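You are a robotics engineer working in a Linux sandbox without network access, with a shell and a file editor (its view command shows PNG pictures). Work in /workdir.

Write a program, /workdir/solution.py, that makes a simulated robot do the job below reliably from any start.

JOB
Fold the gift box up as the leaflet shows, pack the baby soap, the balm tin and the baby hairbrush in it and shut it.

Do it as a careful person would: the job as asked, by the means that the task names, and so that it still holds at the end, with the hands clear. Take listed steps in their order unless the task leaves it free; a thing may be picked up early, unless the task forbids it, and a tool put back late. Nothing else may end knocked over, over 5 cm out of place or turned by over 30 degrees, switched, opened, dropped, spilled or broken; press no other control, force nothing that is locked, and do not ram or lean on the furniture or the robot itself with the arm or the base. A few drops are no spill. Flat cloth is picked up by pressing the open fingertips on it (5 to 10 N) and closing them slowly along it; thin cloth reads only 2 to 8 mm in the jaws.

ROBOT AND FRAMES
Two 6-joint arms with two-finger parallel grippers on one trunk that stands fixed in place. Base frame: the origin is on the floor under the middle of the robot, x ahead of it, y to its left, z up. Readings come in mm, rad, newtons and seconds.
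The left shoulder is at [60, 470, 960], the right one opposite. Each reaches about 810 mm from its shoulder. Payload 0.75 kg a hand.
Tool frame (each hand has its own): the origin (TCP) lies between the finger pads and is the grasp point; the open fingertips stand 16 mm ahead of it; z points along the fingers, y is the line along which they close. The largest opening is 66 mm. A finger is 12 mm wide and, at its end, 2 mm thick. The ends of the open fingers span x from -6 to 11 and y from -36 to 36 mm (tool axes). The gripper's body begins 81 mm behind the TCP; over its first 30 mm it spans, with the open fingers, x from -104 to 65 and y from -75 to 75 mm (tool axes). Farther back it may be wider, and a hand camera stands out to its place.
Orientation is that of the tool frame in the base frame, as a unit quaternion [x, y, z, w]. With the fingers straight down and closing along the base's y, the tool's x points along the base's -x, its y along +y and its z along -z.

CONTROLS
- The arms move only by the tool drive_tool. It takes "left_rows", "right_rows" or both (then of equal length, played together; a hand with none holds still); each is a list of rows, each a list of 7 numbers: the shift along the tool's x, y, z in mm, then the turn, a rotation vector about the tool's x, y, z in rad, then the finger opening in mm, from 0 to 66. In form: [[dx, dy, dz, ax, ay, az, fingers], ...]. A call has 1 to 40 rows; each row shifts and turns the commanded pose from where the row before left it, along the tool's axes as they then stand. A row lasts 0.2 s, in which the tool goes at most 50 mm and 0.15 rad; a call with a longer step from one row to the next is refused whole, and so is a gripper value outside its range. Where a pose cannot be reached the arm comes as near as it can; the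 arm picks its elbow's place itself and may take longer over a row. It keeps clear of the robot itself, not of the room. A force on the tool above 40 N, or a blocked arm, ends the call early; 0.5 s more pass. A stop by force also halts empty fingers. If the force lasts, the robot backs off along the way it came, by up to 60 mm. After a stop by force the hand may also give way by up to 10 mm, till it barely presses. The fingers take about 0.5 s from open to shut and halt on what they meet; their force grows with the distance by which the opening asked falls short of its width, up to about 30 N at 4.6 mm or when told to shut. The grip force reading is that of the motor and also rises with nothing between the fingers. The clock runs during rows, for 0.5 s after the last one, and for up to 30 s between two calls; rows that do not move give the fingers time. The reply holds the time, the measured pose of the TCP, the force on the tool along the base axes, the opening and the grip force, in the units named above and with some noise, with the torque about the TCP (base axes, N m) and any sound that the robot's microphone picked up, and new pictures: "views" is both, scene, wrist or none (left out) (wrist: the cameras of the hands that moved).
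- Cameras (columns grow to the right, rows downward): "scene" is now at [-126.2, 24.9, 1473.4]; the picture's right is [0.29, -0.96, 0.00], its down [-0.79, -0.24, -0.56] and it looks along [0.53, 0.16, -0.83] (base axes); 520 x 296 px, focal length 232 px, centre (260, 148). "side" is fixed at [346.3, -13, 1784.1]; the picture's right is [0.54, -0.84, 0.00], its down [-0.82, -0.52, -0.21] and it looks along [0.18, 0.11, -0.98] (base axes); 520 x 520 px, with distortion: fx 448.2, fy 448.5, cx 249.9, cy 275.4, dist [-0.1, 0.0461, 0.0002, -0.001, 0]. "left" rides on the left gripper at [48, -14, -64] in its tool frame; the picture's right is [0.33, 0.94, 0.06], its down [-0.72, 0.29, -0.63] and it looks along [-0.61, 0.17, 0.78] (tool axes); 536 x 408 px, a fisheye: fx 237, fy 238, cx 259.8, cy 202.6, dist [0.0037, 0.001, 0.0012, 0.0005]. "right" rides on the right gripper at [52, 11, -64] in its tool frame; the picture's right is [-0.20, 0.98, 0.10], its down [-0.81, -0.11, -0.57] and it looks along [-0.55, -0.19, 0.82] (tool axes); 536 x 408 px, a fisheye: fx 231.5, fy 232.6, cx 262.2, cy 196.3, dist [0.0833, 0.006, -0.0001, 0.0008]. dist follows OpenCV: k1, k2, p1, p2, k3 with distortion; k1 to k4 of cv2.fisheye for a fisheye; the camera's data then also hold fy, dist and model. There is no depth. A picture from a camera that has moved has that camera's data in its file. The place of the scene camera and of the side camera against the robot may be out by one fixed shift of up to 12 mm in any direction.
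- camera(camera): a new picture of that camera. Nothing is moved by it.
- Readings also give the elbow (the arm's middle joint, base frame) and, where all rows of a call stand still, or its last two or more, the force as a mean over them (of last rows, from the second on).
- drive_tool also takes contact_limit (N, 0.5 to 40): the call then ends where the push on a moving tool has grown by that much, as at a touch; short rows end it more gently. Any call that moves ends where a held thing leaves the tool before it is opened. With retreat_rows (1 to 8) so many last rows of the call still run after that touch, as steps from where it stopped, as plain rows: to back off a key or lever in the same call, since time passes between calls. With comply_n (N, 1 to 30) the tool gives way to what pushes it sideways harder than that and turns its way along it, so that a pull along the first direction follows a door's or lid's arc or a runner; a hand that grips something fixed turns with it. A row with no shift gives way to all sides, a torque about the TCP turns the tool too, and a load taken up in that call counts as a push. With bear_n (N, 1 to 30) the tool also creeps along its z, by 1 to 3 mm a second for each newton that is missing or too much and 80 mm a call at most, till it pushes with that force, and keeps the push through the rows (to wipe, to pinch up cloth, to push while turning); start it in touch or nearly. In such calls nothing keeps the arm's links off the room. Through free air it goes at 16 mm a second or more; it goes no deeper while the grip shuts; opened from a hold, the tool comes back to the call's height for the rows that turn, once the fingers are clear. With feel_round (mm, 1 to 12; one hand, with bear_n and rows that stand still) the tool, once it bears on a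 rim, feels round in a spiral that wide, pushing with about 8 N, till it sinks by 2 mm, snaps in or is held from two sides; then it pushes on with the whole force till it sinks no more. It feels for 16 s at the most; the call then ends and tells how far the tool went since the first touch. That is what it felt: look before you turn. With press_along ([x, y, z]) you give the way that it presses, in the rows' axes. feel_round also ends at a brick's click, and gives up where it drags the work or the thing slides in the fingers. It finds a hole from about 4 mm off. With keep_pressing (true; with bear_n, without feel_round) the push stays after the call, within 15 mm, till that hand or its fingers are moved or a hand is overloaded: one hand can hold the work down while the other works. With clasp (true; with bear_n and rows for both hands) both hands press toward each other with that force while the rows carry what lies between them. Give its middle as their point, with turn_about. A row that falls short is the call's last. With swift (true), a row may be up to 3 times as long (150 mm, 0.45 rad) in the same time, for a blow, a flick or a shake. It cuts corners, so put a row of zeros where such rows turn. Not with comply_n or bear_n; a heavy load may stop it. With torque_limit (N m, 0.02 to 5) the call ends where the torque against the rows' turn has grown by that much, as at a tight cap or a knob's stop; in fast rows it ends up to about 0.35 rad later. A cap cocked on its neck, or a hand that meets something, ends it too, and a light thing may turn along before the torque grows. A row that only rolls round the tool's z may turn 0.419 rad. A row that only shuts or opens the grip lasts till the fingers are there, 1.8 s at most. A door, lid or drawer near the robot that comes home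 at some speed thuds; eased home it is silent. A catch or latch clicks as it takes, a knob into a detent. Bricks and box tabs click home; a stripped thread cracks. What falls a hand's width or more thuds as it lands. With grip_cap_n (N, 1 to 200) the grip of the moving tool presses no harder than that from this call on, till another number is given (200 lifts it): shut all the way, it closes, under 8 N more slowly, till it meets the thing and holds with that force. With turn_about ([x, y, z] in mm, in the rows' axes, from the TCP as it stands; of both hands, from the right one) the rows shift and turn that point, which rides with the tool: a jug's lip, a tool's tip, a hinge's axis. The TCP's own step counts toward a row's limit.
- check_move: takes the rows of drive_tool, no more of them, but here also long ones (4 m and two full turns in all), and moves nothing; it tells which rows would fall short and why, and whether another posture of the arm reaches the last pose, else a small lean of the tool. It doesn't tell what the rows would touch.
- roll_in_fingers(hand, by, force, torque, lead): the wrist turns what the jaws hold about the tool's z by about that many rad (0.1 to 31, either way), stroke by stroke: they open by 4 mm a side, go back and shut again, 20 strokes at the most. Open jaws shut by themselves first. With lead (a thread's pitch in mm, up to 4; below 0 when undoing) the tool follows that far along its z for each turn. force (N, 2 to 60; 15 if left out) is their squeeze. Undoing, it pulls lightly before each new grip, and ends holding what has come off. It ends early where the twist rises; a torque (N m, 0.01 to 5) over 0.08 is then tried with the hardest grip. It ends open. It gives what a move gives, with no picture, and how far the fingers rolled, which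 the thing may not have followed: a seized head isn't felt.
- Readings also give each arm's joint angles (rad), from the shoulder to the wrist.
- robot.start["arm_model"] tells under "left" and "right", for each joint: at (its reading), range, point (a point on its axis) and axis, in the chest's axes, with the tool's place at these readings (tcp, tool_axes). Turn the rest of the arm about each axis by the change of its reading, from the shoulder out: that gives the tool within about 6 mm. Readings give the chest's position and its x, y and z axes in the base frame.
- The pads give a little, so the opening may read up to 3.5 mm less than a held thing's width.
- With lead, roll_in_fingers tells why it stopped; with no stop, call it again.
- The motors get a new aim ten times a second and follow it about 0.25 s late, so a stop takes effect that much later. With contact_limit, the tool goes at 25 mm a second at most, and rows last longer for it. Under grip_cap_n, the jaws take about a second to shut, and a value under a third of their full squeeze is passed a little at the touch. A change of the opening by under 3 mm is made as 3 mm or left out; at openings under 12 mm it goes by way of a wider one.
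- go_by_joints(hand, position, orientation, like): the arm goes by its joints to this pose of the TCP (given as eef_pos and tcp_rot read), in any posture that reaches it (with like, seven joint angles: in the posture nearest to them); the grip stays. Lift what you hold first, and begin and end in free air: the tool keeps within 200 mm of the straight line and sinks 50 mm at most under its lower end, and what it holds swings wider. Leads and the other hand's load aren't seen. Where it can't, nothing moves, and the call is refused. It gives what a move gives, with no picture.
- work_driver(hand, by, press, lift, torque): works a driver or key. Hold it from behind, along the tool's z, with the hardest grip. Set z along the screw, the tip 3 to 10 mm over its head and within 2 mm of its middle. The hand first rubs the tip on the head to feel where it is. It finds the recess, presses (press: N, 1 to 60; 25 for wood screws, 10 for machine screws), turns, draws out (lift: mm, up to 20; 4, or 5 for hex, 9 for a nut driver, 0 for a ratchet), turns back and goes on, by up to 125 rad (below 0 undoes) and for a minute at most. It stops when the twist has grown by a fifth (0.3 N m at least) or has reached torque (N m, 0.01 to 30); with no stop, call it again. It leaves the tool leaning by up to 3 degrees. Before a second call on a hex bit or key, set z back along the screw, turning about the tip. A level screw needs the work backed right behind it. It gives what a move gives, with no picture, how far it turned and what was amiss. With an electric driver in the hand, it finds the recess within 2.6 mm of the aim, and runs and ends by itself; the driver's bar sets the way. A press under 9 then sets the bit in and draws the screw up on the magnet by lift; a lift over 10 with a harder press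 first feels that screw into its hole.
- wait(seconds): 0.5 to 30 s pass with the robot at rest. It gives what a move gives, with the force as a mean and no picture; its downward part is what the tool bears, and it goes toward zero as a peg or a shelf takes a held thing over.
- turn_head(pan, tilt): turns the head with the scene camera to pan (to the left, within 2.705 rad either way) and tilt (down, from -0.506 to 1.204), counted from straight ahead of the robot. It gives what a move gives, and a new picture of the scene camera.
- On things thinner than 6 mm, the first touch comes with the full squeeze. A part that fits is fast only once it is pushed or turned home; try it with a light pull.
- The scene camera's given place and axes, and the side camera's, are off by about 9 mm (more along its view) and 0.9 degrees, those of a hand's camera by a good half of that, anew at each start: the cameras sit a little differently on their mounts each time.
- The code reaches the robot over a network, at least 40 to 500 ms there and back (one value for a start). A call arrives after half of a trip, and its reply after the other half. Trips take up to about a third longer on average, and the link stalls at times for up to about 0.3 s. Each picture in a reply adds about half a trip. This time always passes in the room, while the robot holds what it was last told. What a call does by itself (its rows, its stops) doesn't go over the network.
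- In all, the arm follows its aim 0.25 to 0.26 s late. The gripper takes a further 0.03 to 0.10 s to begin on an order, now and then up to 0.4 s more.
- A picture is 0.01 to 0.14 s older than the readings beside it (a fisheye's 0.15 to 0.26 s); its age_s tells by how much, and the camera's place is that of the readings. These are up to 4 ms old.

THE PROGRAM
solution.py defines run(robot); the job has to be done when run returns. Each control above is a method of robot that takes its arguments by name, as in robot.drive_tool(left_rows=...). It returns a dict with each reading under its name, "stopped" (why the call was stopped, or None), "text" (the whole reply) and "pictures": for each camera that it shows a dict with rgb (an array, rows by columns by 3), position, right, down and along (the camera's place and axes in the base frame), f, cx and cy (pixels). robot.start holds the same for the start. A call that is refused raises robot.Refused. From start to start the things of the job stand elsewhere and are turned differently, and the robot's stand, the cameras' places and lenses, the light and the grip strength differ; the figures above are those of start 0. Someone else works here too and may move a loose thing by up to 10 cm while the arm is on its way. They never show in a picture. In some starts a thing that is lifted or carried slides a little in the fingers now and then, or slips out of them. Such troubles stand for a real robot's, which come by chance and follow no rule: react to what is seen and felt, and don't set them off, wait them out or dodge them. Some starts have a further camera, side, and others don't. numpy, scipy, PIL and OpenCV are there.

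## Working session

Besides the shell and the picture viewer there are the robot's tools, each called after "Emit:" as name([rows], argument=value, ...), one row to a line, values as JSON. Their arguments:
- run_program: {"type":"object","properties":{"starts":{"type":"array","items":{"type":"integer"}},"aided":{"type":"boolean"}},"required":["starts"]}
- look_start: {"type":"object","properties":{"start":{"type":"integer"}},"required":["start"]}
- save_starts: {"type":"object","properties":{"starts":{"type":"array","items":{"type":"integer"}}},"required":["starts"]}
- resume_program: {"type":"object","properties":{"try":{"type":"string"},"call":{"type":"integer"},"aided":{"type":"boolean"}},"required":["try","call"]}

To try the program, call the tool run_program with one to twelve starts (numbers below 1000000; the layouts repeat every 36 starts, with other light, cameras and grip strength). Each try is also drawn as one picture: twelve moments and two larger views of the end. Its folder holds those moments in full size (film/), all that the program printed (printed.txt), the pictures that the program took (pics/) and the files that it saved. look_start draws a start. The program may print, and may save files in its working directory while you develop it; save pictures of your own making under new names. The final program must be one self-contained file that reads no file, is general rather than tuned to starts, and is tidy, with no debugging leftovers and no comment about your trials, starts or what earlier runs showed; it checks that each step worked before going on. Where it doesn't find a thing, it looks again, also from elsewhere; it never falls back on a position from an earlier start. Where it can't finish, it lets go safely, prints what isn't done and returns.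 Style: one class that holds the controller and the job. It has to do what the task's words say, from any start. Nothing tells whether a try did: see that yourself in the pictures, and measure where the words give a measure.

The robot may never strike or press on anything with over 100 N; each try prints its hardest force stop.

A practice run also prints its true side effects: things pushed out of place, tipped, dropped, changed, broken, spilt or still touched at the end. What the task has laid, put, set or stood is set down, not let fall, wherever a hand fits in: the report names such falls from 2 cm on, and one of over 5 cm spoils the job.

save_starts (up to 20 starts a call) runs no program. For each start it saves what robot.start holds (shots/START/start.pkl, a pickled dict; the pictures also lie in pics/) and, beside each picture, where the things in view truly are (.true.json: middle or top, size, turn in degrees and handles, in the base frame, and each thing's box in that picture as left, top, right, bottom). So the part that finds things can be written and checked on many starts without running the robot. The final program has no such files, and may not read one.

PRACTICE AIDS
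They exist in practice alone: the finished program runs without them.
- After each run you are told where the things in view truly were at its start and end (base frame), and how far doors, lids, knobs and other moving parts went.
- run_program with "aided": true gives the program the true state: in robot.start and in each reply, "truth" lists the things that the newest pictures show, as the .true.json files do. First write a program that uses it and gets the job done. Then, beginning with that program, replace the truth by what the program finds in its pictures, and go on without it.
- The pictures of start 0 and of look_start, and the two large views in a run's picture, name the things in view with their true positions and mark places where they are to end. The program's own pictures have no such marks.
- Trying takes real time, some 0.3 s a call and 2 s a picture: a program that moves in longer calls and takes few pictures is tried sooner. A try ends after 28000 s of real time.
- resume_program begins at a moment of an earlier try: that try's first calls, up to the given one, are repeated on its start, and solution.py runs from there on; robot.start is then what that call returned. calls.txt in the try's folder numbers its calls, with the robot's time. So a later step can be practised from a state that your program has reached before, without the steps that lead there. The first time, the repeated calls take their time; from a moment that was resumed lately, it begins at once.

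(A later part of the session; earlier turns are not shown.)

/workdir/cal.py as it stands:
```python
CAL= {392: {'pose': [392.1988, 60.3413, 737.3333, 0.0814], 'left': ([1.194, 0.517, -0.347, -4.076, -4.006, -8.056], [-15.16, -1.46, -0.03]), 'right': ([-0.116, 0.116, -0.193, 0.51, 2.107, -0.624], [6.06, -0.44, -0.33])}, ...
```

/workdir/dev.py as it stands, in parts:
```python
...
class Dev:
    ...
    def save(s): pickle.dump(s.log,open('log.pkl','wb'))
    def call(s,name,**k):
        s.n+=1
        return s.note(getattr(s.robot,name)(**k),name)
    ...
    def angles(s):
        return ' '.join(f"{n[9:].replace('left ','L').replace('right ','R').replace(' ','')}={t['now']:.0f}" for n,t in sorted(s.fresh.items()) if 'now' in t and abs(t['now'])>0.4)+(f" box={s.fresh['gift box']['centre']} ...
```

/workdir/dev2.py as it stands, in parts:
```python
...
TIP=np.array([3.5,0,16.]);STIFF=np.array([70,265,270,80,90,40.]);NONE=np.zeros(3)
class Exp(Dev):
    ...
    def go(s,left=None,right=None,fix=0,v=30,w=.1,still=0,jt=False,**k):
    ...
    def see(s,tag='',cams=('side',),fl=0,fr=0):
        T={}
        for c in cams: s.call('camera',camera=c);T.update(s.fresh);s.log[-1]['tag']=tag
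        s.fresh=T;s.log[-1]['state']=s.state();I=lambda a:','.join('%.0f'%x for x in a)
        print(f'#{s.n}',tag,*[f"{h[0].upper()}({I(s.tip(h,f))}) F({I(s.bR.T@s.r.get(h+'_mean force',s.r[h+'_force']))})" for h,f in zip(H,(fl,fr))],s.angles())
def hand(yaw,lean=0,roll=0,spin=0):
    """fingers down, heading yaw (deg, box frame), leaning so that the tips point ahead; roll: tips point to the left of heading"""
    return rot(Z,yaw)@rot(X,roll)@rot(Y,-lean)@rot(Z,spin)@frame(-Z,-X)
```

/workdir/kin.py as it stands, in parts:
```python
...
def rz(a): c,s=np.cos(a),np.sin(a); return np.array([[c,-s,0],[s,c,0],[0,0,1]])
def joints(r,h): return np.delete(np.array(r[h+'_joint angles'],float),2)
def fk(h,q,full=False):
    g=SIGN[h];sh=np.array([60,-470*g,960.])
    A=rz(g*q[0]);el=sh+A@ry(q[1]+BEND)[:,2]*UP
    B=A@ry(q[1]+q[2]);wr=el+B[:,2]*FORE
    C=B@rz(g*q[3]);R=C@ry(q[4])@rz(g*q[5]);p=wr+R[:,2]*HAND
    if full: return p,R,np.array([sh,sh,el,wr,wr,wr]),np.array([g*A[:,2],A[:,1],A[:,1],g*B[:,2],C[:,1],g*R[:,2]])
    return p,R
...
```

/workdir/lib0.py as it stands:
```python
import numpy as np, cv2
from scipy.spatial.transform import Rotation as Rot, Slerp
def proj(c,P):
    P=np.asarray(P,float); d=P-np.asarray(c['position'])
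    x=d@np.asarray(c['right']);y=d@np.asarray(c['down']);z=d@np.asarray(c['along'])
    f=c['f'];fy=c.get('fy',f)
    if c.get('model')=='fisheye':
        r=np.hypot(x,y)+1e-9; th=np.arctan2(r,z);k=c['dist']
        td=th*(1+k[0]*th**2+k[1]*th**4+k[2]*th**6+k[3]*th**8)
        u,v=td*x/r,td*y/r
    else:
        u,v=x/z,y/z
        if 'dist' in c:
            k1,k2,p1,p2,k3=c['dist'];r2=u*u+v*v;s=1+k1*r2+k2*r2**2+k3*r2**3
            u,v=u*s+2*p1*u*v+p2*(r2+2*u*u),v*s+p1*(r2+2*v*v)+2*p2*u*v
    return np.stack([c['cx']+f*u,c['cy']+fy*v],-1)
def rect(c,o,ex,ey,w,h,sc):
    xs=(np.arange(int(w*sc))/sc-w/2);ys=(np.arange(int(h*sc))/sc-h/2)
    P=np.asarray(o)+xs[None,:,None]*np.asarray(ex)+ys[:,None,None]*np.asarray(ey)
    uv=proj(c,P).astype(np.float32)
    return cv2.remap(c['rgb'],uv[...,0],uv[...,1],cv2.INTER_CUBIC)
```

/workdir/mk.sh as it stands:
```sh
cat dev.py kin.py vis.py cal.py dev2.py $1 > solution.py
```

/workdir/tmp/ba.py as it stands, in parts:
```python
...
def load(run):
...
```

```bash
cd /workdir && cat > tmp/an.py <<'EOF'
import sys,glob,pickle
exec(''.join(open(f'/workdir/{n}.py').read() for n in ('dev','kin','vis','cal','dev2')))
np.set_printoptions(precision=2)
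for run in sys.argv[1:]:
    L=pickle.load(open(glob.glob(f'/workdir/runs/{run}*')[0]+'/log.pkl','rb'))
    c=CAL[440];bp=np.array(c['pose'][:3]);bR=rz(c['pose'][3]);f=1 if run=='013' else -1
    for i,e in enumerate(L[:23]):
        r=e['r']
        if i<8: continue
        if 'left_eef_pos' in r:
            o,b=c['left'];p,R=fk('left',joints(r,'left')+np.radians(o));t=bR.T@(p+b+R@TIP+R[:,1]*f*r['left_grip_width']/2-bp)
            o,b=c['right'];p,R=fk('right',joints(r,'right')+np.radians(o));t2=bR.T@(p+b+R@TIP-bp)
            print(i,r['clock'],t,r['left_grip_width'],bR.T@r['left_force'],t2)
        elif e['r']['pictures'].get('side'): print('    ',[t['now'] for t in r['truth'] if t['name']=='gift box left side'])
print([t for t in L[0]['r']['truth'] if t['name'] in('gift box left side','gift box','gift box inside')])
print(L[10]['r']['text'])
EOF
python3 tmp/an.py 011 012 013
```

```text
8 13.6 [-143.05   10.84    8.23] 66.0 [-0.81  1.06  1.4 ] [ -0.56 -52.41   3.63]
9 14.6 [-142.18   10.56    5.91] 66.0 [-2.11  1.02  1.4 ] [ -0.56 -52.41   3.63]
10 16.4 [-142.87   11.07   -0.82] 66.0 [-6.31  3.51  9.8 ] [ -0.56 -52.41   3.63]
11 18.8 [-134.18    9.43   -0.08] 66.0 [-10.88   3.42   6.2 ] [ -0.56 -52.41   3.63]
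     [-0.0]
14 21.2 [-134.13   10.16    0.42] 66.0 [-7.26  1.   -2.1 ] [  0.63 -52.65   3.63]
     [1.0]
17 24.1 [-127.06   11.68    9.82] 66.0 [ 0.26 -0.32 -1.3 ] [  0.81 -52.31   3.82]
     [0.8]
20 26.3 [-148.71    8.91   29.75] 66.0 [ 1.8  -0.83 -1.7 ] [  0.81 -52.31   3.82]
     [0.8]
22 27.9 [-139.76   10.34    5.48] 66.0 [-0.89  1.24  1.  ] [  0.81 -52.31   3.82]
8 13.9 [-142.73   10.27    7.62] 66.0 [-1.76  0.74  0.9 ] [  0.1  -41.95   4.03]
9 14.9 [-142.51   10.31    5.76] 66.0 [-2.    1.51  1.5 ] [  0.1  -41.95   4.03]
10 16.7 [-142.66   10.1    -0.06] 66.0 [-7.43  3.33 11.7 ] [  0.1  -41.95   4.03]
11 19.1 [-133.54   11.57   -0.48] 66.0 [-14.58   1.42   5.4 ] [  0.91 -42.14   3.99]
     [0.0]
14 21.5 [-131.02   12.73    0.89] 66.0 [-8.56  0.73 -3.5 ] [  2.39 -42.18   3.41]
     [1.7]
17 24.4 [-129.9    13.48    4.92] 66.0 [-8.41  1.36 -4.2 ] [  3.61 -42.42   3.41]
     [6.5]
20 27.4 [-120.41   13.35   18.71] 66.0 [ 0.06 -0.85 -2.7 ] [  3.61 -42.42   3.41]
     [-0.0]
8 14.4 [-142.6    -0.66   -0.36] 66.0 [-3.53  2.46  7.3 ] [ 64.69 -20.55   3.86]
9 16.2 [-134.07    1.45   -0.76] 66.0 [-14.16   4.13   9.3 ] [ 64.95 -20.22   3.98]
     [-0.0]
12 19.1 [-131.28    3.63    3.58] 66.0 [-7.19  0.37 -4.6 ] [ 68.36 -20.11   4.74]
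     [5.2]
15 22.1 [-119.58    8.9    17.59] 66.0 [ 0.26 -0.1  -1.  ] [ 68.36 -20.11   4.74]
     [-0.0]
18 25.1 [-116.19    8.07   25.33] 66.0 [-1.43 -0.97 -1.5 ] [ 68.36 -20.11   4.74]
     [-0.0]
21 28.2 [-111.72    8.19   32.31] 66.0 [-0.89  0.26 -1.7 ] [ 68.36 -20.11   4.74]
     [-0.0]
[{'name': 'gift box', 'centre': [440.0, 76.0, 746.0], 'size': [173.0, 183.0, 3.0], 'yaw': -24.0, 'tilt': 0, 'foot_top_z': [744.0, 747.0]}, {'name': 'gift box inside', 'top': [441.0, 77.0, 747.0], 'size': [146.0, 146.0], 'yaw': -24.0}, {'name': 'gift box left side', 'centre': [339.0, 122.0, 746.0], 'moves': 'turns', 'axis': [0.41, 0.91, 0.0], 'pivot': [361.0, 112.0, 746.0], 'now': 0.0, 'shut_open': [90.0, 0.0]}]
taken
```

```bash
cd /workdir && sed -i "s/elif e\['r'\]\['pictures'\].get('side')/else/" tmp/an.py && python3 tmp/an.py 012 013 | head -34; python3 - <<'EOF'
import pickle,glob,cv2,numpy as np
L=pickle.load(open(glob.glob('/workdir/runs/013*')[0]+'/log.pkl','rb'))
I=[L[i]['r']['pictures']['left']['rgb'] for i in (11,14,17)]
I=[(255*(im[:,:,::-1]/255.)**.6).astype(np.uint8) for im in I]
cv2.imwrite('/workdir/tmp/a.png',np.vstack([np.hstack(I),np.hstack([cv2.resize(im[100:202,290:424],None,fx=4,fy=4,interpolation=cv2.INTER_CUBIC) for im in I])]))
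EOF
```

```text
8 13.9 [-142.73   10.27    7.62] 66.0 [-1.76  0.74  0.9 ] [  0.1  -41.95   4.03]
9 14.9 [-142.51   10.31    5.76] 66.0 [-2.    1.51  1.5 ] [  0.1  -41.95   4.03]
10 16.7 [-142.66   10.1    -0.06] 66.0 [-7.43  3.33 11.7 ] [  0.1  -41.95   4.03]
11 19.1 [-133.54   11.57   -0.48] 66.0 [-14.58   1.42   5.4 ] [  0.91 -42.14   3.99]
     [0.0]
     [0.0]
14 21.5 [-131.02   12.73    0.89] 66.0 [-8.56  0.73 -3.5 ] [  2.39 -42.18   3.41]
     [1.7]
     [1.7]
17 24.4 [-129.9    13.48    4.92] 66.0 [-8.41  1.36 -4.2 ] [  3.61 -42.42   3.41]
     [6.5]
     [6.6]
20 27.4 [-120.41   13.35   18.71] 66.0 [ 0.06 -0.85 -2.7 ] [  3.61 -42.42   3.41]
     [-0.0]
     [-0.0]
8 14.4 [-142.6    -0.66   -0.36] 66.0 [-3.53  2.46  7.3 ] [ 64.69 -20.55   3.86]
9 16.2 [-134.07    1.45   -0.76] 66.0 [-14.16   4.13   9.3 ] [ 64.95 -20.22   3.98]
     [-0.0]
     [-0.0]
12 19.1 [-131.28    3.63    3.58] 66.0 [-7.19  0.37 -4.6 ] [ 68.36 -20.11   4.74]
     [5.2]
     [5.2]
15 22.1 [-119.58    8.9    17.59] 66.0 [ 0.26 -0.1  -1.  ] [ 68.36 -20.11   4.74]
     [-0.0]
     [-0.0]
18 25.1 [-116.19    8.07   25.33] 66.0 [-1.43 -0.97 -1.5 ] [ 68.36 -20.11   4.74]
     [-0.0]
     [-0.0]
21 28.2 [-111.72    8.19   32.31] 66.0 [-0.89  0.26 -1.7 ] [ 68.36 -20.11   4.74]
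     [-0.0]
[{'name': 'gift box', 'centre': [440.0, 76.0, 746.0], 'size': [173.0, 183.0, 3.0], 'yaw': -24.0, 'tilt': 0, 'foot_top_z': [744.0, 747.0]}, {'name': 'gift box inside', 'top': [441.0, 77.0, 747.0], 'size': [146.0, 146.0], 'yaw': -24.0}, {'name': 'gift box left side', 'centre': [339.0, 122.0, 746.0], 'moves': 'turns', 'axis': [0.41, 0.91, 0.0], 'pivot': [361.0, 112.0, 746.0], 'now': 0.0, 'shut_open': [90.0, 0.0]}]
taken
```

View /workdir/tmp/a.png

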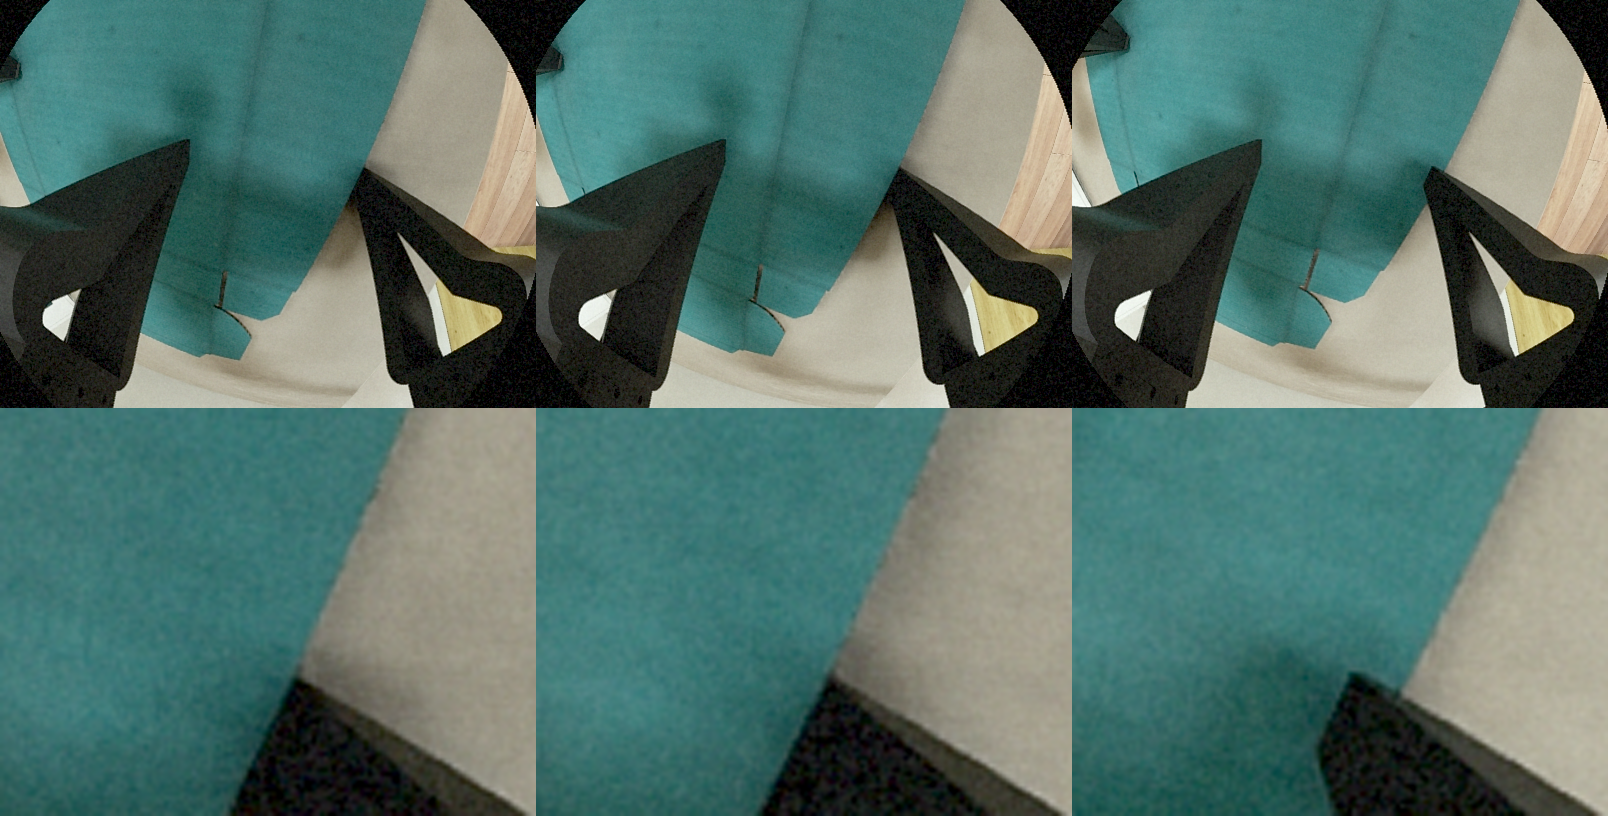

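```bash
cd /workdir && cat > tmp/top.py <<'EOF'
import sys,pickle
sys.path.insert(0,'/workdir')
from lib0 import *
I=[]
for s in sys.argv[1:]:
    r=pickle.load(open(f'/workdir/shots/{s}/start.pkl','rb'));c=r['pictures'].get('side',r['pictures']['scene'])
    sc=.4
    im=rect(c,[450,150,740],[0,-1,0],[-1,0,0],1300,1000,sc)[:,:,::-1].copy()
    for x in range(0,1000,100):
        v=int((950-x)*sc);cv2.line(im,(0,v),(999,v),(255,255,0),1);cv2.putText(im,str(x),(0,v),0,.35,(0,0,255))
    for y in range(-400,800,100):
        u=int((800-y)*sc);cv2.line(im,(u,0),(u,999),(255,255,0),1);cv2.putText(im,str(y),(u,10),0,.35,(0,0,255))
    cv2.putText(im,s,(30,390),0,.7,(0,0,255),2);I.append(im)
I+=[I[0]*0]*(-len(I)%3)
cv2.imwrite('/workdir/tmp/a.png',np.vstack([np.hstack(I[i:i+3]) for i in range(0,len(I),3)]))
EOF
python3 tmp/top.py 6 26 32; ls tmp
```

```text
a.png
an.py
b.png
ba.pkl
ba.py
ba2.py
ba3.py
ba4.py
ba5.py
cams.pkl
fg.py
fr.py
g.py
id.py
k.py
l.py
m.py
o.py
o.txt
t.py
top.py
z.py
```

View /workdir/tmp/a.png

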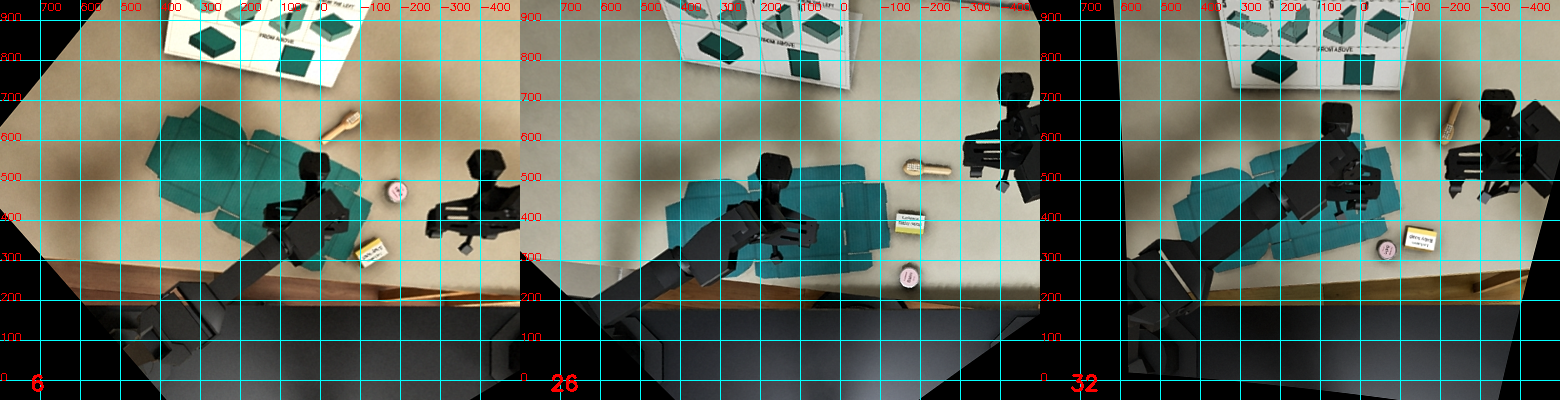

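```bash
cd /workdir && sed -i "s/'%.0f'%x for x in a/'%.1f'%x for x in a/" dev2.py && sed -i "s/={t\['now'\]:.0f}/={t['now']:.1f}/" dev.py && cat > e9.py <<'EOF'
def run(robot):
    d=Exp(robot,440)
    try:
        RR=hand(110,30);C=('left',);R=hand(0,15,0,90);f=1
        d.go(left=([-130,50,120],R,66),right=([30,-100,150],RR,0),jt=True)
        d.go(right=([30,-10,12],RR,0),fix=3)
        d.go(right=([30,-10,4],RR,0,0,[0,0,-22]),v=4,still=2)
        y=-10
        def arc(t,r,F=0,y=y):
            t=np.radians(t);u=np.array([-np.cos(t),0,np.sin(t)]);return ([-86.5,y,-1]+r*u,R,66,f,-F*u)
        d.go(left=([-143,y,6],R,66,f),fix=3)
        d.go(left=([-143,y,-1],R,66,f,[0,0,-3]),v=3,still=2)
        d.go(left=([-135,y,-1],R,66,f,[5,0,-8]),v=3,still=2)
        d.go(left=([-135,y,-1],R,66,f,[20,0,-8]),right=([30,-10,4],RR,0,0,[-12,0,-22]),v=3,still=2);d.see('edge',C,fl=f)
        for t in (0,4,8,12,16,20,25,30,35,40,50):
            d.go(left=arc(t,48,20 if t<26 else 12),v=3,still=2);d.see(str(t),C,fl=f)
            if t>10 and d.truth['gift box left side']['now']<2: return
        d.go(left=arc(50,34,0,30),v=8)
        for t in (50,70,90,110,130,145):
            d.go(left=[arc(a,34,0,30) for a in np.arange(45,t+1,5)],v=8,still=2);d.see(str(t),C,fl=f)
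            d.go(left=[([-110,30,20],R,66,f),([-135,30,5],R,66,f)],v=8,still=2);d.see('back',fl=f)
        d.call('wait',seconds=30);d.see('wait',C,fl=f)
    finally: d.save()
EOF
sh mk.sh e9.py
```

```text
(no output)
```

Emit:
run_program(starts=[6], aided=true)

```text
start 6: the program ran to its end; ended at 37 s after 28 calls; force stops 0; side effects: gift box is still touched; picture: runs/014_start6/film.png
truly, at the start (base frame, mm): gift box middle [440.0, 76.0, 746.0], turned -24.0 degrees; baby soap middle [308.0, -125.0, 756.0], turned 122.0 degrees; gift box inside top [441.0, 77.0, 747.0], turned -24.0 degrees; balm tin middle [457.0, -188.0, 755.0], turned 37.0 degrees; baby hairbrush middle [615.0, -53.0, 754.0], turned -53.0 degrees; gift box left side middle [339.0, 122.0, 746.0], turned to 0.0 degrees (shut 90.0, open 0.0); gift box left back ear middle [386.0, 227.0, 746.0], turned to 0.0 degrees (shut 90.0, open 0.0); gift box left front ear middle [290.0, 15.0, 746.0], turned to -0.0 degrees (shut 90.0, open 0.0); gift box inner wall middle [369.0, -80.0, 746.0], turned to 0.0 degrees (shut 90.0, open 0.0); gift box wall top middle [380.0, -55.0, 746.0], turned to -0.0 degrees (shut 90.0, open 0.0); gift box back wall middle [488.0, 182.0, 746.0], turned to -0.0 degrees (shut 90.0, open 0.0); gift box front wall middle [392.0, -30.0, 746.0], turned to -0.0 degrees (shut 90.0, open 0.0); gift box right front ear middle [493.0, -77.0, 746.0], turned to -0.0 degrees (shut 90.0, open 0.0); gift box left lid wing middle [443.0, 328.0, 746.0], turned to 0.0 degrees (shut 90.0, open 0.0); gift box right side middle [541.0, 30.0, 746.0], turned to 0.0 degrees (shut 90.0, open 0.0); gift box lid middle [533.0, 283.0, 746.0], turned to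 0.0 degrees (shut 90.0, open 0.0)
truly, at the end (base frame, mm): gift box middle [441.0, 76.0, 746.0], turned -24.0 degrees; baby soap middle [308.0, -125.0, 756.0], turned 122.0 degrees; gift box inside top [442.0, 78.0, 747.0], turned -24.0 degrees; balm tin middle [457.0, -188.0, 755.0], turned 37.0 degrees; baby hairbrush middle [615.0, -53.0, 754.0], turned -53.0 degrees; gift box left side middle [340.0, 122.0, 746.0], turned to 0.2 degrees (shut 90.0, open 0.0); gift box right side middle [542.0, 31.0, 746.0], turned to 0.0 degrees (shut 90.0, open 0.0); gift box front wall middle [393.0, -29.0, 746.0], turned to 0.0 degrees (shut 90.0, open 0.0); gift box left back ear middle [388.0, 228.0, 746.0], turned to 0.0 degrees (shut 90.0, open 0.0); gift box right front ear middle [494.0, -76.0, 746.0], turned to 0.0 degrees (shut 90.0, open 0.0); gift box left front ear middle [291.0, 15.0, 746.0], turned to 0.0 degrees (shut 90.0, open 0.0); gift box wall top middle [382.0, -55.0, 746.0], turned to -0.0 degrees (shut 90.0, open 0.0); gift box back wall middle [489.0, 182.0, 746.0], turned to 0.0 degrees (shut 90.0, open 0.0); gift box right back ear middle [590.0, 136.0, 746.0], turned to 0.0 degrees (shut 90.0, open 0.0); gift box inner wall middle [370.0, -80.0, 746.0], turned to -0.0 degrees (shut 90.0, open 0.0); gift box left lid wing middle [444.0, 328.0, 746.0], turned to -0.0 degrees (shut 90.0, open 0.0)
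truly, parts that move: gift box left side turns from 90 (shut) to 0 (open) degrees: 0 at the start, 0 to 10.6 on the way, 0.2 at the end; gift box left back ear turns from 90 (shut) to 0 (open) degrees: 0 at the start, 0 to 0 on the way, 0 at the end; gift box left front ear turns from 90 (shut) to 0 (open) degrees: -0 at the start, -0 to -0 on the way, 0 at the end; gift box inner wall turns from 90 (shut) to 0 (open) degrees: 0 at the start, 0 to 0 on the way, -0 at the end; gift box wall top turns from 90 (shut) to 0 (open) degrees: -0 at the start, -0 to -0 on the way, -0 at the end; gift box back wall turns from 90 (shut) to 0 (open) degrees: -0 at the start, -0 to -0 on the way, 0 at the end; gift box front wall turns from 90 (shut) to 0 (open) degrees: -0 at the start, -0 to -0 on the way, 0 at the end; gift box right front ear turns from 90 (shut) to 0 (open) degrees: -0 at the start, -0 to -0 on the way, 0 at the end
#12 edge L(-134.1,-9.3,-1.1) F(-22.8,2.7,9.7) R(31.9,-10.6,4.2) F(8.9,-9.2,28.2)  box=[440.0, 76.0, 746.0] -24.0 t0
#14 0 L(-133.8,-9.5,-1.0) F(-24.9,4.0,5.4) R(32.3,-10.5,4.2) F(10.5,-9.3,30.5)  box=[440.0, 76.0, 746.0] -24.0 t0
#16 4 L(-133.8,-9.6,-1.0) F(-21.4,0.5,-0.2) R(32.3,-10.5,4.2) F(10.5,-8.4,29.6)  box=[441.0, 76.0, 746.0] -24.0 t0
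#18 8 L(-133.7,-9.2,-0.5) F(-17.5,0.2,-3.7) R(32.3,-10.5,4.2) F(9.8,-8.5,30.9) Lside=0.6 box=[441.0, 76.0, 746.0] -24.0 t0
#20 12 L(-133.1,-9.3,2.3) F(-16.9,-0.9,-3.4) R(32.6,-10.2,4.3) F(9.6,-8.0,29.7) Lside=3.6 box=[441.0, 76.0, 746.0] -24.0 t0
#22 16 L(-132.8,-9.2,4.0) F(-16.4,-0.4,-3.5) R(32.6,-10.2,4.3) F(10.8,-7.7,29.1) Lside=5.4 box=[441.0, 76.0, 746.0] -24.0 t0
#24 20 L(-132.8,-9.8,6.5) F(-14.5,-0.6,-3.7) R(32.6,-10.2,4.3) F(9.9,-7.5,29.1) Lside=8.7 box=[441.0, 76.0, 746.0] -24.0 t0
#26 25 L(-132.6,-9.2,8.2) F(-14.8,-1.1,-4.2) R(32.6,-10.2,4.3) F(10.8,-7.0,27.7) Lside=10.6 box=[441.0, 76.0, 746.0] -24.0 t0
#28 30 L(-115.7,1.8,23.0) F(-0.1,0.1,-1.1) R(31.3,-9.9,4.3) F(9.2,-8.5,30.3)  box=[441.0, 76.0, 746.0] -24.0 t0
```

```bash
cd /workdir && python3 - <<'EOF'
s=open('e9.py').read()
s=s.replace("t=np.radians(t);u=np.array([-np.cos(t),0,np.sin(t)]);return ([-86.5,y,-1]+r*u,R,66,f,-F*u)","T=min(2+.3*t,6);t=np.radians(t);u=np.array([-np.cos(t),0,np.sin(t)]);return ([-86.5,y,-1]+r*u,R,66,f,-F*u+T*np.array([u[2],0,-u[0]]))")
s=s.replace("20 if t<26 else 12","20 if t<36 else 14")
open('e9.py','w').write(s)
EOF
sh mk.sh e9.py
```

```text
(no output)
```

Emit:
run_program(starts=[6], aided=true)

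```text
start 6: the program ran to its end; ended at 28 s after 19 calls; force stops 1, the hardest at 40 N; side effects: the hand isn't clear of gift box; picture: runs/015_start6/film.png
truly, at the start (base frame, mm): gift box middle [440.0, 76.0, 746.0], turned -24.0 degrees; baby soap middle [308.0, -125.0, 756.0], turned 122.0 degrees; gift box inside top [441.0, 77.0, 747.0], turned -24.0 degrees; balm tin middle [457.0, -188.0, 755.0], turned 37.0 degrees; baby hairbrush middle [615.0, -53.0, 754.0], turned -53.0 degrees; gift box left side middle [339.0, 122.0, 746.0], turned to 0.0 degrees (shut 90.0, open 0.0); gift box left back ear middle [386.0, 227.0, 746.0], turned to 0.0 degrees (shut 90.0, open 0.0); gift box left front ear middle [290.0, 15.0, 746.0], turned to -0.0 degrees (shut 90.0, open 0.0); gift box inner wall middle [369.0, -80.0, 746.0], turned to 0.0 degrees (shut 90.0, open 0.0); gift box wall top middle [380.0, -55.0, 746.0], turned to -0.0 degrees (shut 90.0, open 0.0); gift box back wall middle [488.0, 182.0, 746.0], turned to -0.0 degrees (shut 90.0, open 0.0); gift box front wall middle [392.0, -30.0, 746.0], turned to -0.0 degrees (shut 90.0, open 0.0); gift box right front ear middle [493.0, -77.0, 746.0], turned to -0.0 degrees (shut 90.0, open 0.0); gift box left lid wing middle [443.0, 328.0, 746.0], turned to 0.0 degrees (shut 90.0, open 0.0); gift box right side middle [541.0, 30.0, 746.0], turned to 0.0 degrees (shut 90.0, open 0.0); gift box lid middle [533.0, 283.0, 746.0], turned to 0.0 degrees (shut 90.0, open 0.0)
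truly, at the end (base frame, mm): gift box middle [454.0, 74.0, 746.0], turned -23.0 degrees; baby soap middle [308.0, -125.0, 756.0], turned 122.0 degrees; gift box inside top [454.0, 76.0, 747.0], turned -23.0 degrees; balm tin middle [457.0, -188.0, 755.0], turned 37.0 degrees; baby hairbrush middle [615.0, -53.0, 754.0], turned -53.0 degrees; gift box left side middle [351.0, 117.0, 746.0], turned to 0.2 degrees (shut 90.0, open 0.0); gift box right side middle [556.0, 31.0, 746.0], turned to 0.1 degrees (shut 90.0, open 0.0); gift box front wall middle [408.0, -33.0, 746.0], turned to 0.0 degrees (shut 90.0, open 0.0); gift box left back ear middle [396.0, 224.0, 746.0], turned to 0.0 degrees (shut 90.0, open 0.0); gift box wall top middle [398.0, -59.0, 746.0], turned to -0.0 degrees (shut 90.0, open 0.0); gift box left front ear middle [306.0, 9.0, 746.0], turned to 0.0 degrees (shut 90.0, open 0.0); gift box right front ear middle [510.0, -77.0, 746.0], turned to 0.1 degrees (shut 90.0, open 0.0); gift box back wall middle [499.0, 181.0, 746.0], turned to -0.0 degrees (shut 90.0, open 0.0); gift box inner wall middle [387.0, -84.0, 746.0], turned to 0.0 degrees (shut 90.0, open 0.0); gift box right back ear middle [601.0, 138.0, 746.0], turned to 0.1 degrees (shut 90.0, open 0.0); gift box left lid wing middle [450.0, 326.0, 746.0], turned to 0.0 degrees (shut 90.0, open 0.0)
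truly, parts that move: gift box left side turns from 90 (shut) to 0 (open) degrees: 0 at the start, 0 to 0.2 on the way, 0.2 at the end; gift box left back ear turns from 90 (shut) to 0 (open) degrees: 0 at the start, 0 to 0 on the way, 0 at the end; gift box left front ear turns from 90 (shut) to 0 (open) degrees: -0 at the start, -0 to -0 on the way, 0 at the end; gift box inner wall turns from 90 (shut) to 0 (open) degrees: 0 at the start, 0 to 0 on the way, 0 at the end; gift box wall top turns from 90 (shut) to 0 (open) degrees: -0 at the start, -0 to -0 on the way, -0 at the end; gift box back wall turns from 90 (shut) to 0 (open) degrees: -0 at the start, -0 to -0 on the way, -0 at the end; gift box front wall turns from 90 (shut) to 0 (open) degrees: -0 at the start, -0 to 0.1 on the way, 0 at the end; gift box right front ear turns from 90 (shut) to 0 (open) degrees: -0 at the start, -0 to 0.1 on the way, 0.1 at the end
#11 edge L(-134.0,-10.7,-0.8) F(-21.2,2.0,6.7) R(31.0,-11.1,3.2) F(10.0,-6.9,27.4)  box=[440.0, 76.0, 746.0] -24.0 t0
  stopped: stopped in row 5 (right hand): the force on the tool passed its limit at 40 N (the readings are from after the stop); the commanded pose is now the measured one
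#13 0 L(-131.6,-10.7,0.1) F(-22.3,2.2,0.2) R(28.3,-9.3,4.6) F(11.0,-7.5,32.9)  box=[446.0, 76.0, 746.0] -24.0 t0
#15 4 L(-103.1,3.6,14.0) F(-0.4,-0.4,-1.4) R(29.8,-9.3,4.7) F(0.6,1.4,-0.3)  box=[454.0, 74.0, 746.0] -23.0 t0
#17 8 L(-102.3,2.8,17.5) F(-0.3,0.1,-2.1) R(29.8,-9.3,4.7) F(0.4,1.6,-0.1)  box=[454.0, 74.0, 746.0] -23.0 t0
#19 12 L(-101.4,3.4,21.7) F(-0.3,-0.2,-2.1) R(29.8,-9.3,4.7) F(0.5,1.8,0.1)  box=[454.0, 74.0, 746.0] -23.0 t0
```

```bash
cd /workdir && cat > e10.py <<'EOF'
def run(robot):
    d=Exp(robot,440)
    try:
        RR=hand(110,30);C=('left',);R=hand(-90,10,0,90);f=1
        d.go(left=([-115,150,120],R,66),right=([30,-100,150],RR,0),jt=True)
        d.go(right=([-60,-70,12],RR,0),fix=3)
        d.go(right=([-60,-70,4],RR,0,0,[0,0,-16]),v=4,still=2)
        def arc(t,r,F=0,T=0):
            t=np.radians(t);u=np.array([0,np.cos(t),np.sin(t)]);return ([-115,88.2,-1]+r*u,R,66,f,-F*u+T*np.array([0,-u[2],u[1]])+[F*.2,0,0])
        d.go(left=([-115,152,6],R,66,f),fix=3)
        d.go(left=([-115,152,-1],R,66,f,[0,0,-3]),v=3,still=2)
        d.go(left=([-115,146,-1],R,66,f,[1,-10,-5]),v=3,still=2);d.see('edge',C,fl=f)
        for t in (0,10,20,30,40,50,60):
            d.go(left=arc(t,57,10,1),v=3,still=2);d.see(str(t),C,fl=f)
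        d.go(left=arc(60,65),v=3,still=2);d.see('rel',C,fl=f)
        d.go(left=[arc(a,65) for a in (40,20,2)]+[arc(2,45)],v=10,still=2);d.see('under',C,fl=f)
        for t in (50,70,90,110,130,145):
            d.go(left=[arc(a,42) for a in np.arange(10,t+1,5)],v=8,still=2);d.see(str(t),C,fl=f)
            d.go(left=[arc(a,42) for a in np.arange(t,10,-20)],v=20,still=2);d.see('back',C,fl=f)
        d.call('wait',seconds=30);d.see('wait',C,fl=f)
    finally: d.save()
EOF
sh mk.sh e10.py
```

```text
(no output)
```

Emit:
run_program(starts=[6], aided=true)

```text
start 6: the program ran to its end; ended at 120 s after 55 calls; force stops 0; side effects: gift box is still touched; picture: runs/016_start6/film.png
truly, at the start (base frame, mm): gift box middle [440.0, 76.0, 746.0], turned -24.0 degrees; baby soap middle [308.0, -125.0, 756.0], turned 122.0 degrees; gift box inside top [441.0, 77.0, 747.0], turned -24.0 degrees; balm tin middle [457.0, -188.0, 755.0], turned 37.0 degrees; baby hairbrush middle [615.0, -53.0, 754.0], turned -53.0 degrees; gift box left side middle [339.0, 122.0, 746.0], turned to 0.0 degrees (shut 90.0, open 0.0); gift box left back ear middle [386.0, 227.0, 746.0], turned to 0.0 degrees (shut 90.0, open 0.0); gift box left front ear middle [290.0, 15.0, 746.0], turned to -0.0 degrees (shut 90.0, open 0.0); gift box inner wall middle [369.0, -80.0, 746.0], turned to 0.0 degrees (shut 90.0, open 0.0); gift box wall top middle [380.0, -55.0, 746.0], turned to -0.0 degrees (shut 90.0, open 0.0); gift box back wall middle [488.0, 182.0, 746.0], turned to -0.0 degrees (shut 90.0, open 0.0); gift box front wall middle [392.0, -30.0, 746.0], turned to -0.0 degrees (shut 90.0, open 0.0); gift box right front ear middle [493.0, -77.0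, 746.0], turned to -0.0 degrees (shut 90.0, open 0.0); gift box left lid wing middle [443.0, 328.0, 746.0], turned to 0.0 degrees (shut 90.0, open 0.0); gift box right side middle [541.0, 30.0, 746.0], turned to 0.0 degrees (shut 90.0, open 0.0); gift box lid middle [533.0, 283.0, 746.0], turned to 0.0 degrees (shut 90.0, open 0.0)
truly, at the end (base frame, mm): gift box middle [441.0, 77.0, 746.0], turned -25.0 degrees; baby soap middle [308.0, -125.0, 756.0], turned 122.0 degrees; gift box inside top [442.0, 78.0, 747.0], turned -25.0 degrees; balm tin middle [457.0, -188.0, 755.0], turned 37.0 degrees; baby hairbrush middle [615.0, -53.0, 754.0], turned -53.0 degrees; gift box left back ear middle [378.0, 207.0, 773.0], turned to 82.0 degrees (shut 90.0, open 0.0); gift box left front ear middle [291.0, 16.0, 746.0], turned to 0.0 degrees (shut 90.0, open 0.0); gift box front wall middle [393.0, -29.0, 746.0], turned to 0.0 degrees (shut 90.0, open 0.0); gift box wall top middle [381.0, -54.0, 746.0], turned to -0.0 degrees (shut 90.0, open 0.0); gift box left side middle [340.0, 123.0, 746.0], turned to 0.0 degrees (shut 90.0, open 0.0); gift box inner wall middle [370.0, -79.0, 746.0], turned to -0.0 degrees (shut 90.0, open 0.0); gift box back wall middle [489.0, 182.0, 746.0], turned to -0.0 degrees (shut 90.0, open 0.0); gift box left lid wing middle [445.0, 328.0, 746.0], turned to 0.0 degrees (shut 90.0, open 0.0); gift box right front ear middle [493.0, -76.0, 746.0], turned to 0.0 degrees (shut 90.0, open 0.0); gift box lid middle [535.0, 283.0, 746.0], turned to 0.0 degrees (shut 90.0, open 0.0); gift box right side middle [542.0, 31.0, 746.0], turned to -0.0 degrees (shut 90.0, open 0.0)
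truly, parts that move: gift box left side turns from 90 (shut) to 0 (open) degrees: 0 at the start, 0 to 0.2 on the way, 0 at the end; gift box left back ear turns from 90 (shut) to 0 (open) degrees: 0 at the start, 0 to 149.4 on the way, 82 at the end; gift box left front ear turns from 90 (shut) to 0 (open) degrees: -0 at the start, -0 to -0 on the way, 0 at the end; gift box inner wall turns from 90 (shut) to 0 (open) degrees: 0 at the start, 0 to 0 on the way, -0 at the end; gift box wall top turns from 90 (shut) to 0 (open) degrees: -0 at the start, -0 to -0 on the way, -0 at the end; gift box back wall turns from 90 (shut) to 0 (open) degrees: -0 at the start, -0 to -0 on the way, -0 at the end; gift box front wall turns from 90 (shut) to 0 (open) degrees: -0 at the start, -0 to -0 on the way, 0 at the end; gift box right front ear turns from 90 (shut) to 0 (open) degrees: -0 at the start, -0 to -0 on the way, 0 at the end
=[440.0, 76.0, 746.0] -24.0 t0
#19 30 L(-115.4,140.5,25.6) F(-4.6,10.4,2.6) R(-59.3,-72.3,3.5) F(-0.5,-9.1,25.5) Lbackear=28.3 box=[440.0, 76.0, 746.0] -24.0 t0
#21 40 L(-115.8,134.4,34.4) F(-3.7,9.3,4.5) R(-59.3,-72.3,3.5) F(-0.2,-7.8,25.5) Lbackear=39.0 box=[440.0, 76.0, 746.0] -24.0 t0
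#23 50 L(-115.5,127.3,42.0) F(-3.9,7.8,6.1) R(-59.3,-72.3,3.5) F(-0.5,-6.6,24.7) Lbackear=50.1 box=[440.0, 76.0, 746.0] -24.0 t0
#25 60 L(-115.5,117.9,48.8) F(-5.1,6.6,8.1) R(-59.3,-72.3,3.5) F(-0.3,-6.5,22.8) Lbackear=61.6 box=[440.0, 76.0, 746.0] -24.0 t0
#27 rel L(-115.0,118.9,53.8) F(-0.2,-0.3,-1.6) R(-59.3,-72.3,3.5) F(0.2,-7.4,25.1) Lbackear=29.7 box=[440.0, 76.0, 746.0] -24.0 t0
#29 under L(-114.9,131.7,-0.7) F(-2.4,1.0,1.2) R(-59.2,-72.2,3.5) F(-0.7,-6.1,24.0) Lbackear=30.3 box=[441.0, 76.0, 746.0] -25.0 t0
#31 50 L(-115.8,115.4,29.0) F(-0.2,0.6,-2.6) R(-59.2,-72.2,3.5) F(-0.6,-6.0,22.8) Lbackear=59.4 box=[441.0, 76.0, 746.0] -25.0 t0
#33 back L(-113.1,123.6,19.3) F(0.6,0.6,1.2) R(-59.2,-72.2,3.5) F(-0.4,-6.0,22.1) Lbackear=47.4 box=[441.0, 76.0, 746.0] -25.0 t0
#35 70 L(-115.6,103.2,37.4) F(0.1,0.4,-2.4) R(-59.2,-72.2,3.5) F(-0.5,-5.0,22.0) Lbackear=74.4 box=[441.0, 76.0, 746.0] -25.0 t0
#37 back L(-115.0,123.9,19.8) F(0.5,0.3,1.1) R(-59.2,-72.2,3.5) F(-0.4,-5.8,21.9) Lbackear=47.7 box=[441.0, 76.0, 746.0] -25.0 t0
#39 90 L(-115.2,89.7,40.5) F(-2.1,1.5,0.1) R(-59.2,-72.2,3.5) F(-0.8,-4.5,21.4) Lbackear=93.1 box=[441.0, 76.0, 746.0] -25.0 t0
#41 back L(-114.7,123.1,19.8) F(0.7,-0.3,0.5) R(-58.9,-71.8,3.7) F(-0.6,-5.1,21.3) Lbackear=48.9 box=[441.0, 76.0, 746.0] -25.0 t0
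#43 110 L(-114.8,74.7,38.1) F(-2.4,1.8,0.7) R(-58.9,-71.8,3.7) F(-0.3,-4.3,21.0) Lbackear=114.8 box=[441.0, 76.0, 746.0] -25.0 t0
#45 back L(-114.3,122.4,19.7) F(0.8,0.1,1.0) R(-58.9,-71.8,3.7) F(-0.3,-4.5,20.9) Lbackear=60.3 box=[441.0, 76.0, 746.0] -25.0 t0
#47 130 L(-114.7,61.6,31.5) F(-2.0,1.3,1.0) R(-58.9,-71.8,3.7) F(-0.4,-3.7,20.6) Lbackear=135.0 box=[441.0, 77.0, 746.0] -25.0 t0
#49 back L(-114.2,123.0,21.8) F(1.0,0.3,0.7) R(-58.9,-71.8,3.7) F(-0.4,-4.2,20.7) Lbackear=71.9 box=[441.0, 77.0, 746.0] -25.0 t0
#51 145 L(-114.7,54.7,23.4) F(-2.4,1.4,1.2) R(-58.9,-71.8,3.7) F(-0.3,-3.5,20.8) Lbackear=149.4 box=[441.0, 77.0, 746.0] -25.0 t0
#53 back L(-113.8,124.7,15.8) F(0.7,0.0,0.8) R(-58.9,-71.8,3.7) F(-0.2,-4.1,20.8) Lbackear=82.0 box=[441.0, 77.0, 746.0] -25.0 t0
#55 wait L(-113.8,124.7,15.8) F(0.7,-0.1,1.1) R(-58.6,-71.5,3.8) F(-0.5,-2.9,20.2) Lbackear=82.0 box=[441.0, 77.0, 746.0] -25.0 t0
```

```bash
cd /workdir
cat > tmp/top2.py <<'EOF'
import sys,pickle
sys.path.insert(0,'/workdir')
from lib0 import *
I=[]
for s in range(36):
    r=pickle.load(open(f'/workdir/shots/{s}/start.pkl','rb'));c=r['pictures']['scene']
    sc=.2
    im=rect(c,[500,150,740],[0,-1,0],[-1,0,0],1600,1000,sc)[:,:,::-1].copy()
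    for x in (200,400,600): v=int((1000-x)*sc);cv2.line(im,(0,v),(8,v),(0,0,255),1)
    cv2.drawMarker(im,(int((950-50)*sc),int((1000-430)*sc)),(0,0,255),0,8)
    cv2.putText(im,str(s),(10,195),0,.5,(0,255,255),1);I.append(im)
cv2.imwrite('/workdir/tmp/a.png',np.vstack([np.hstack(I[i:i+6]) for i in range(0,len(I),6)]))
EOF
python3 tmp/top2.py
```

```text
(no output)
```

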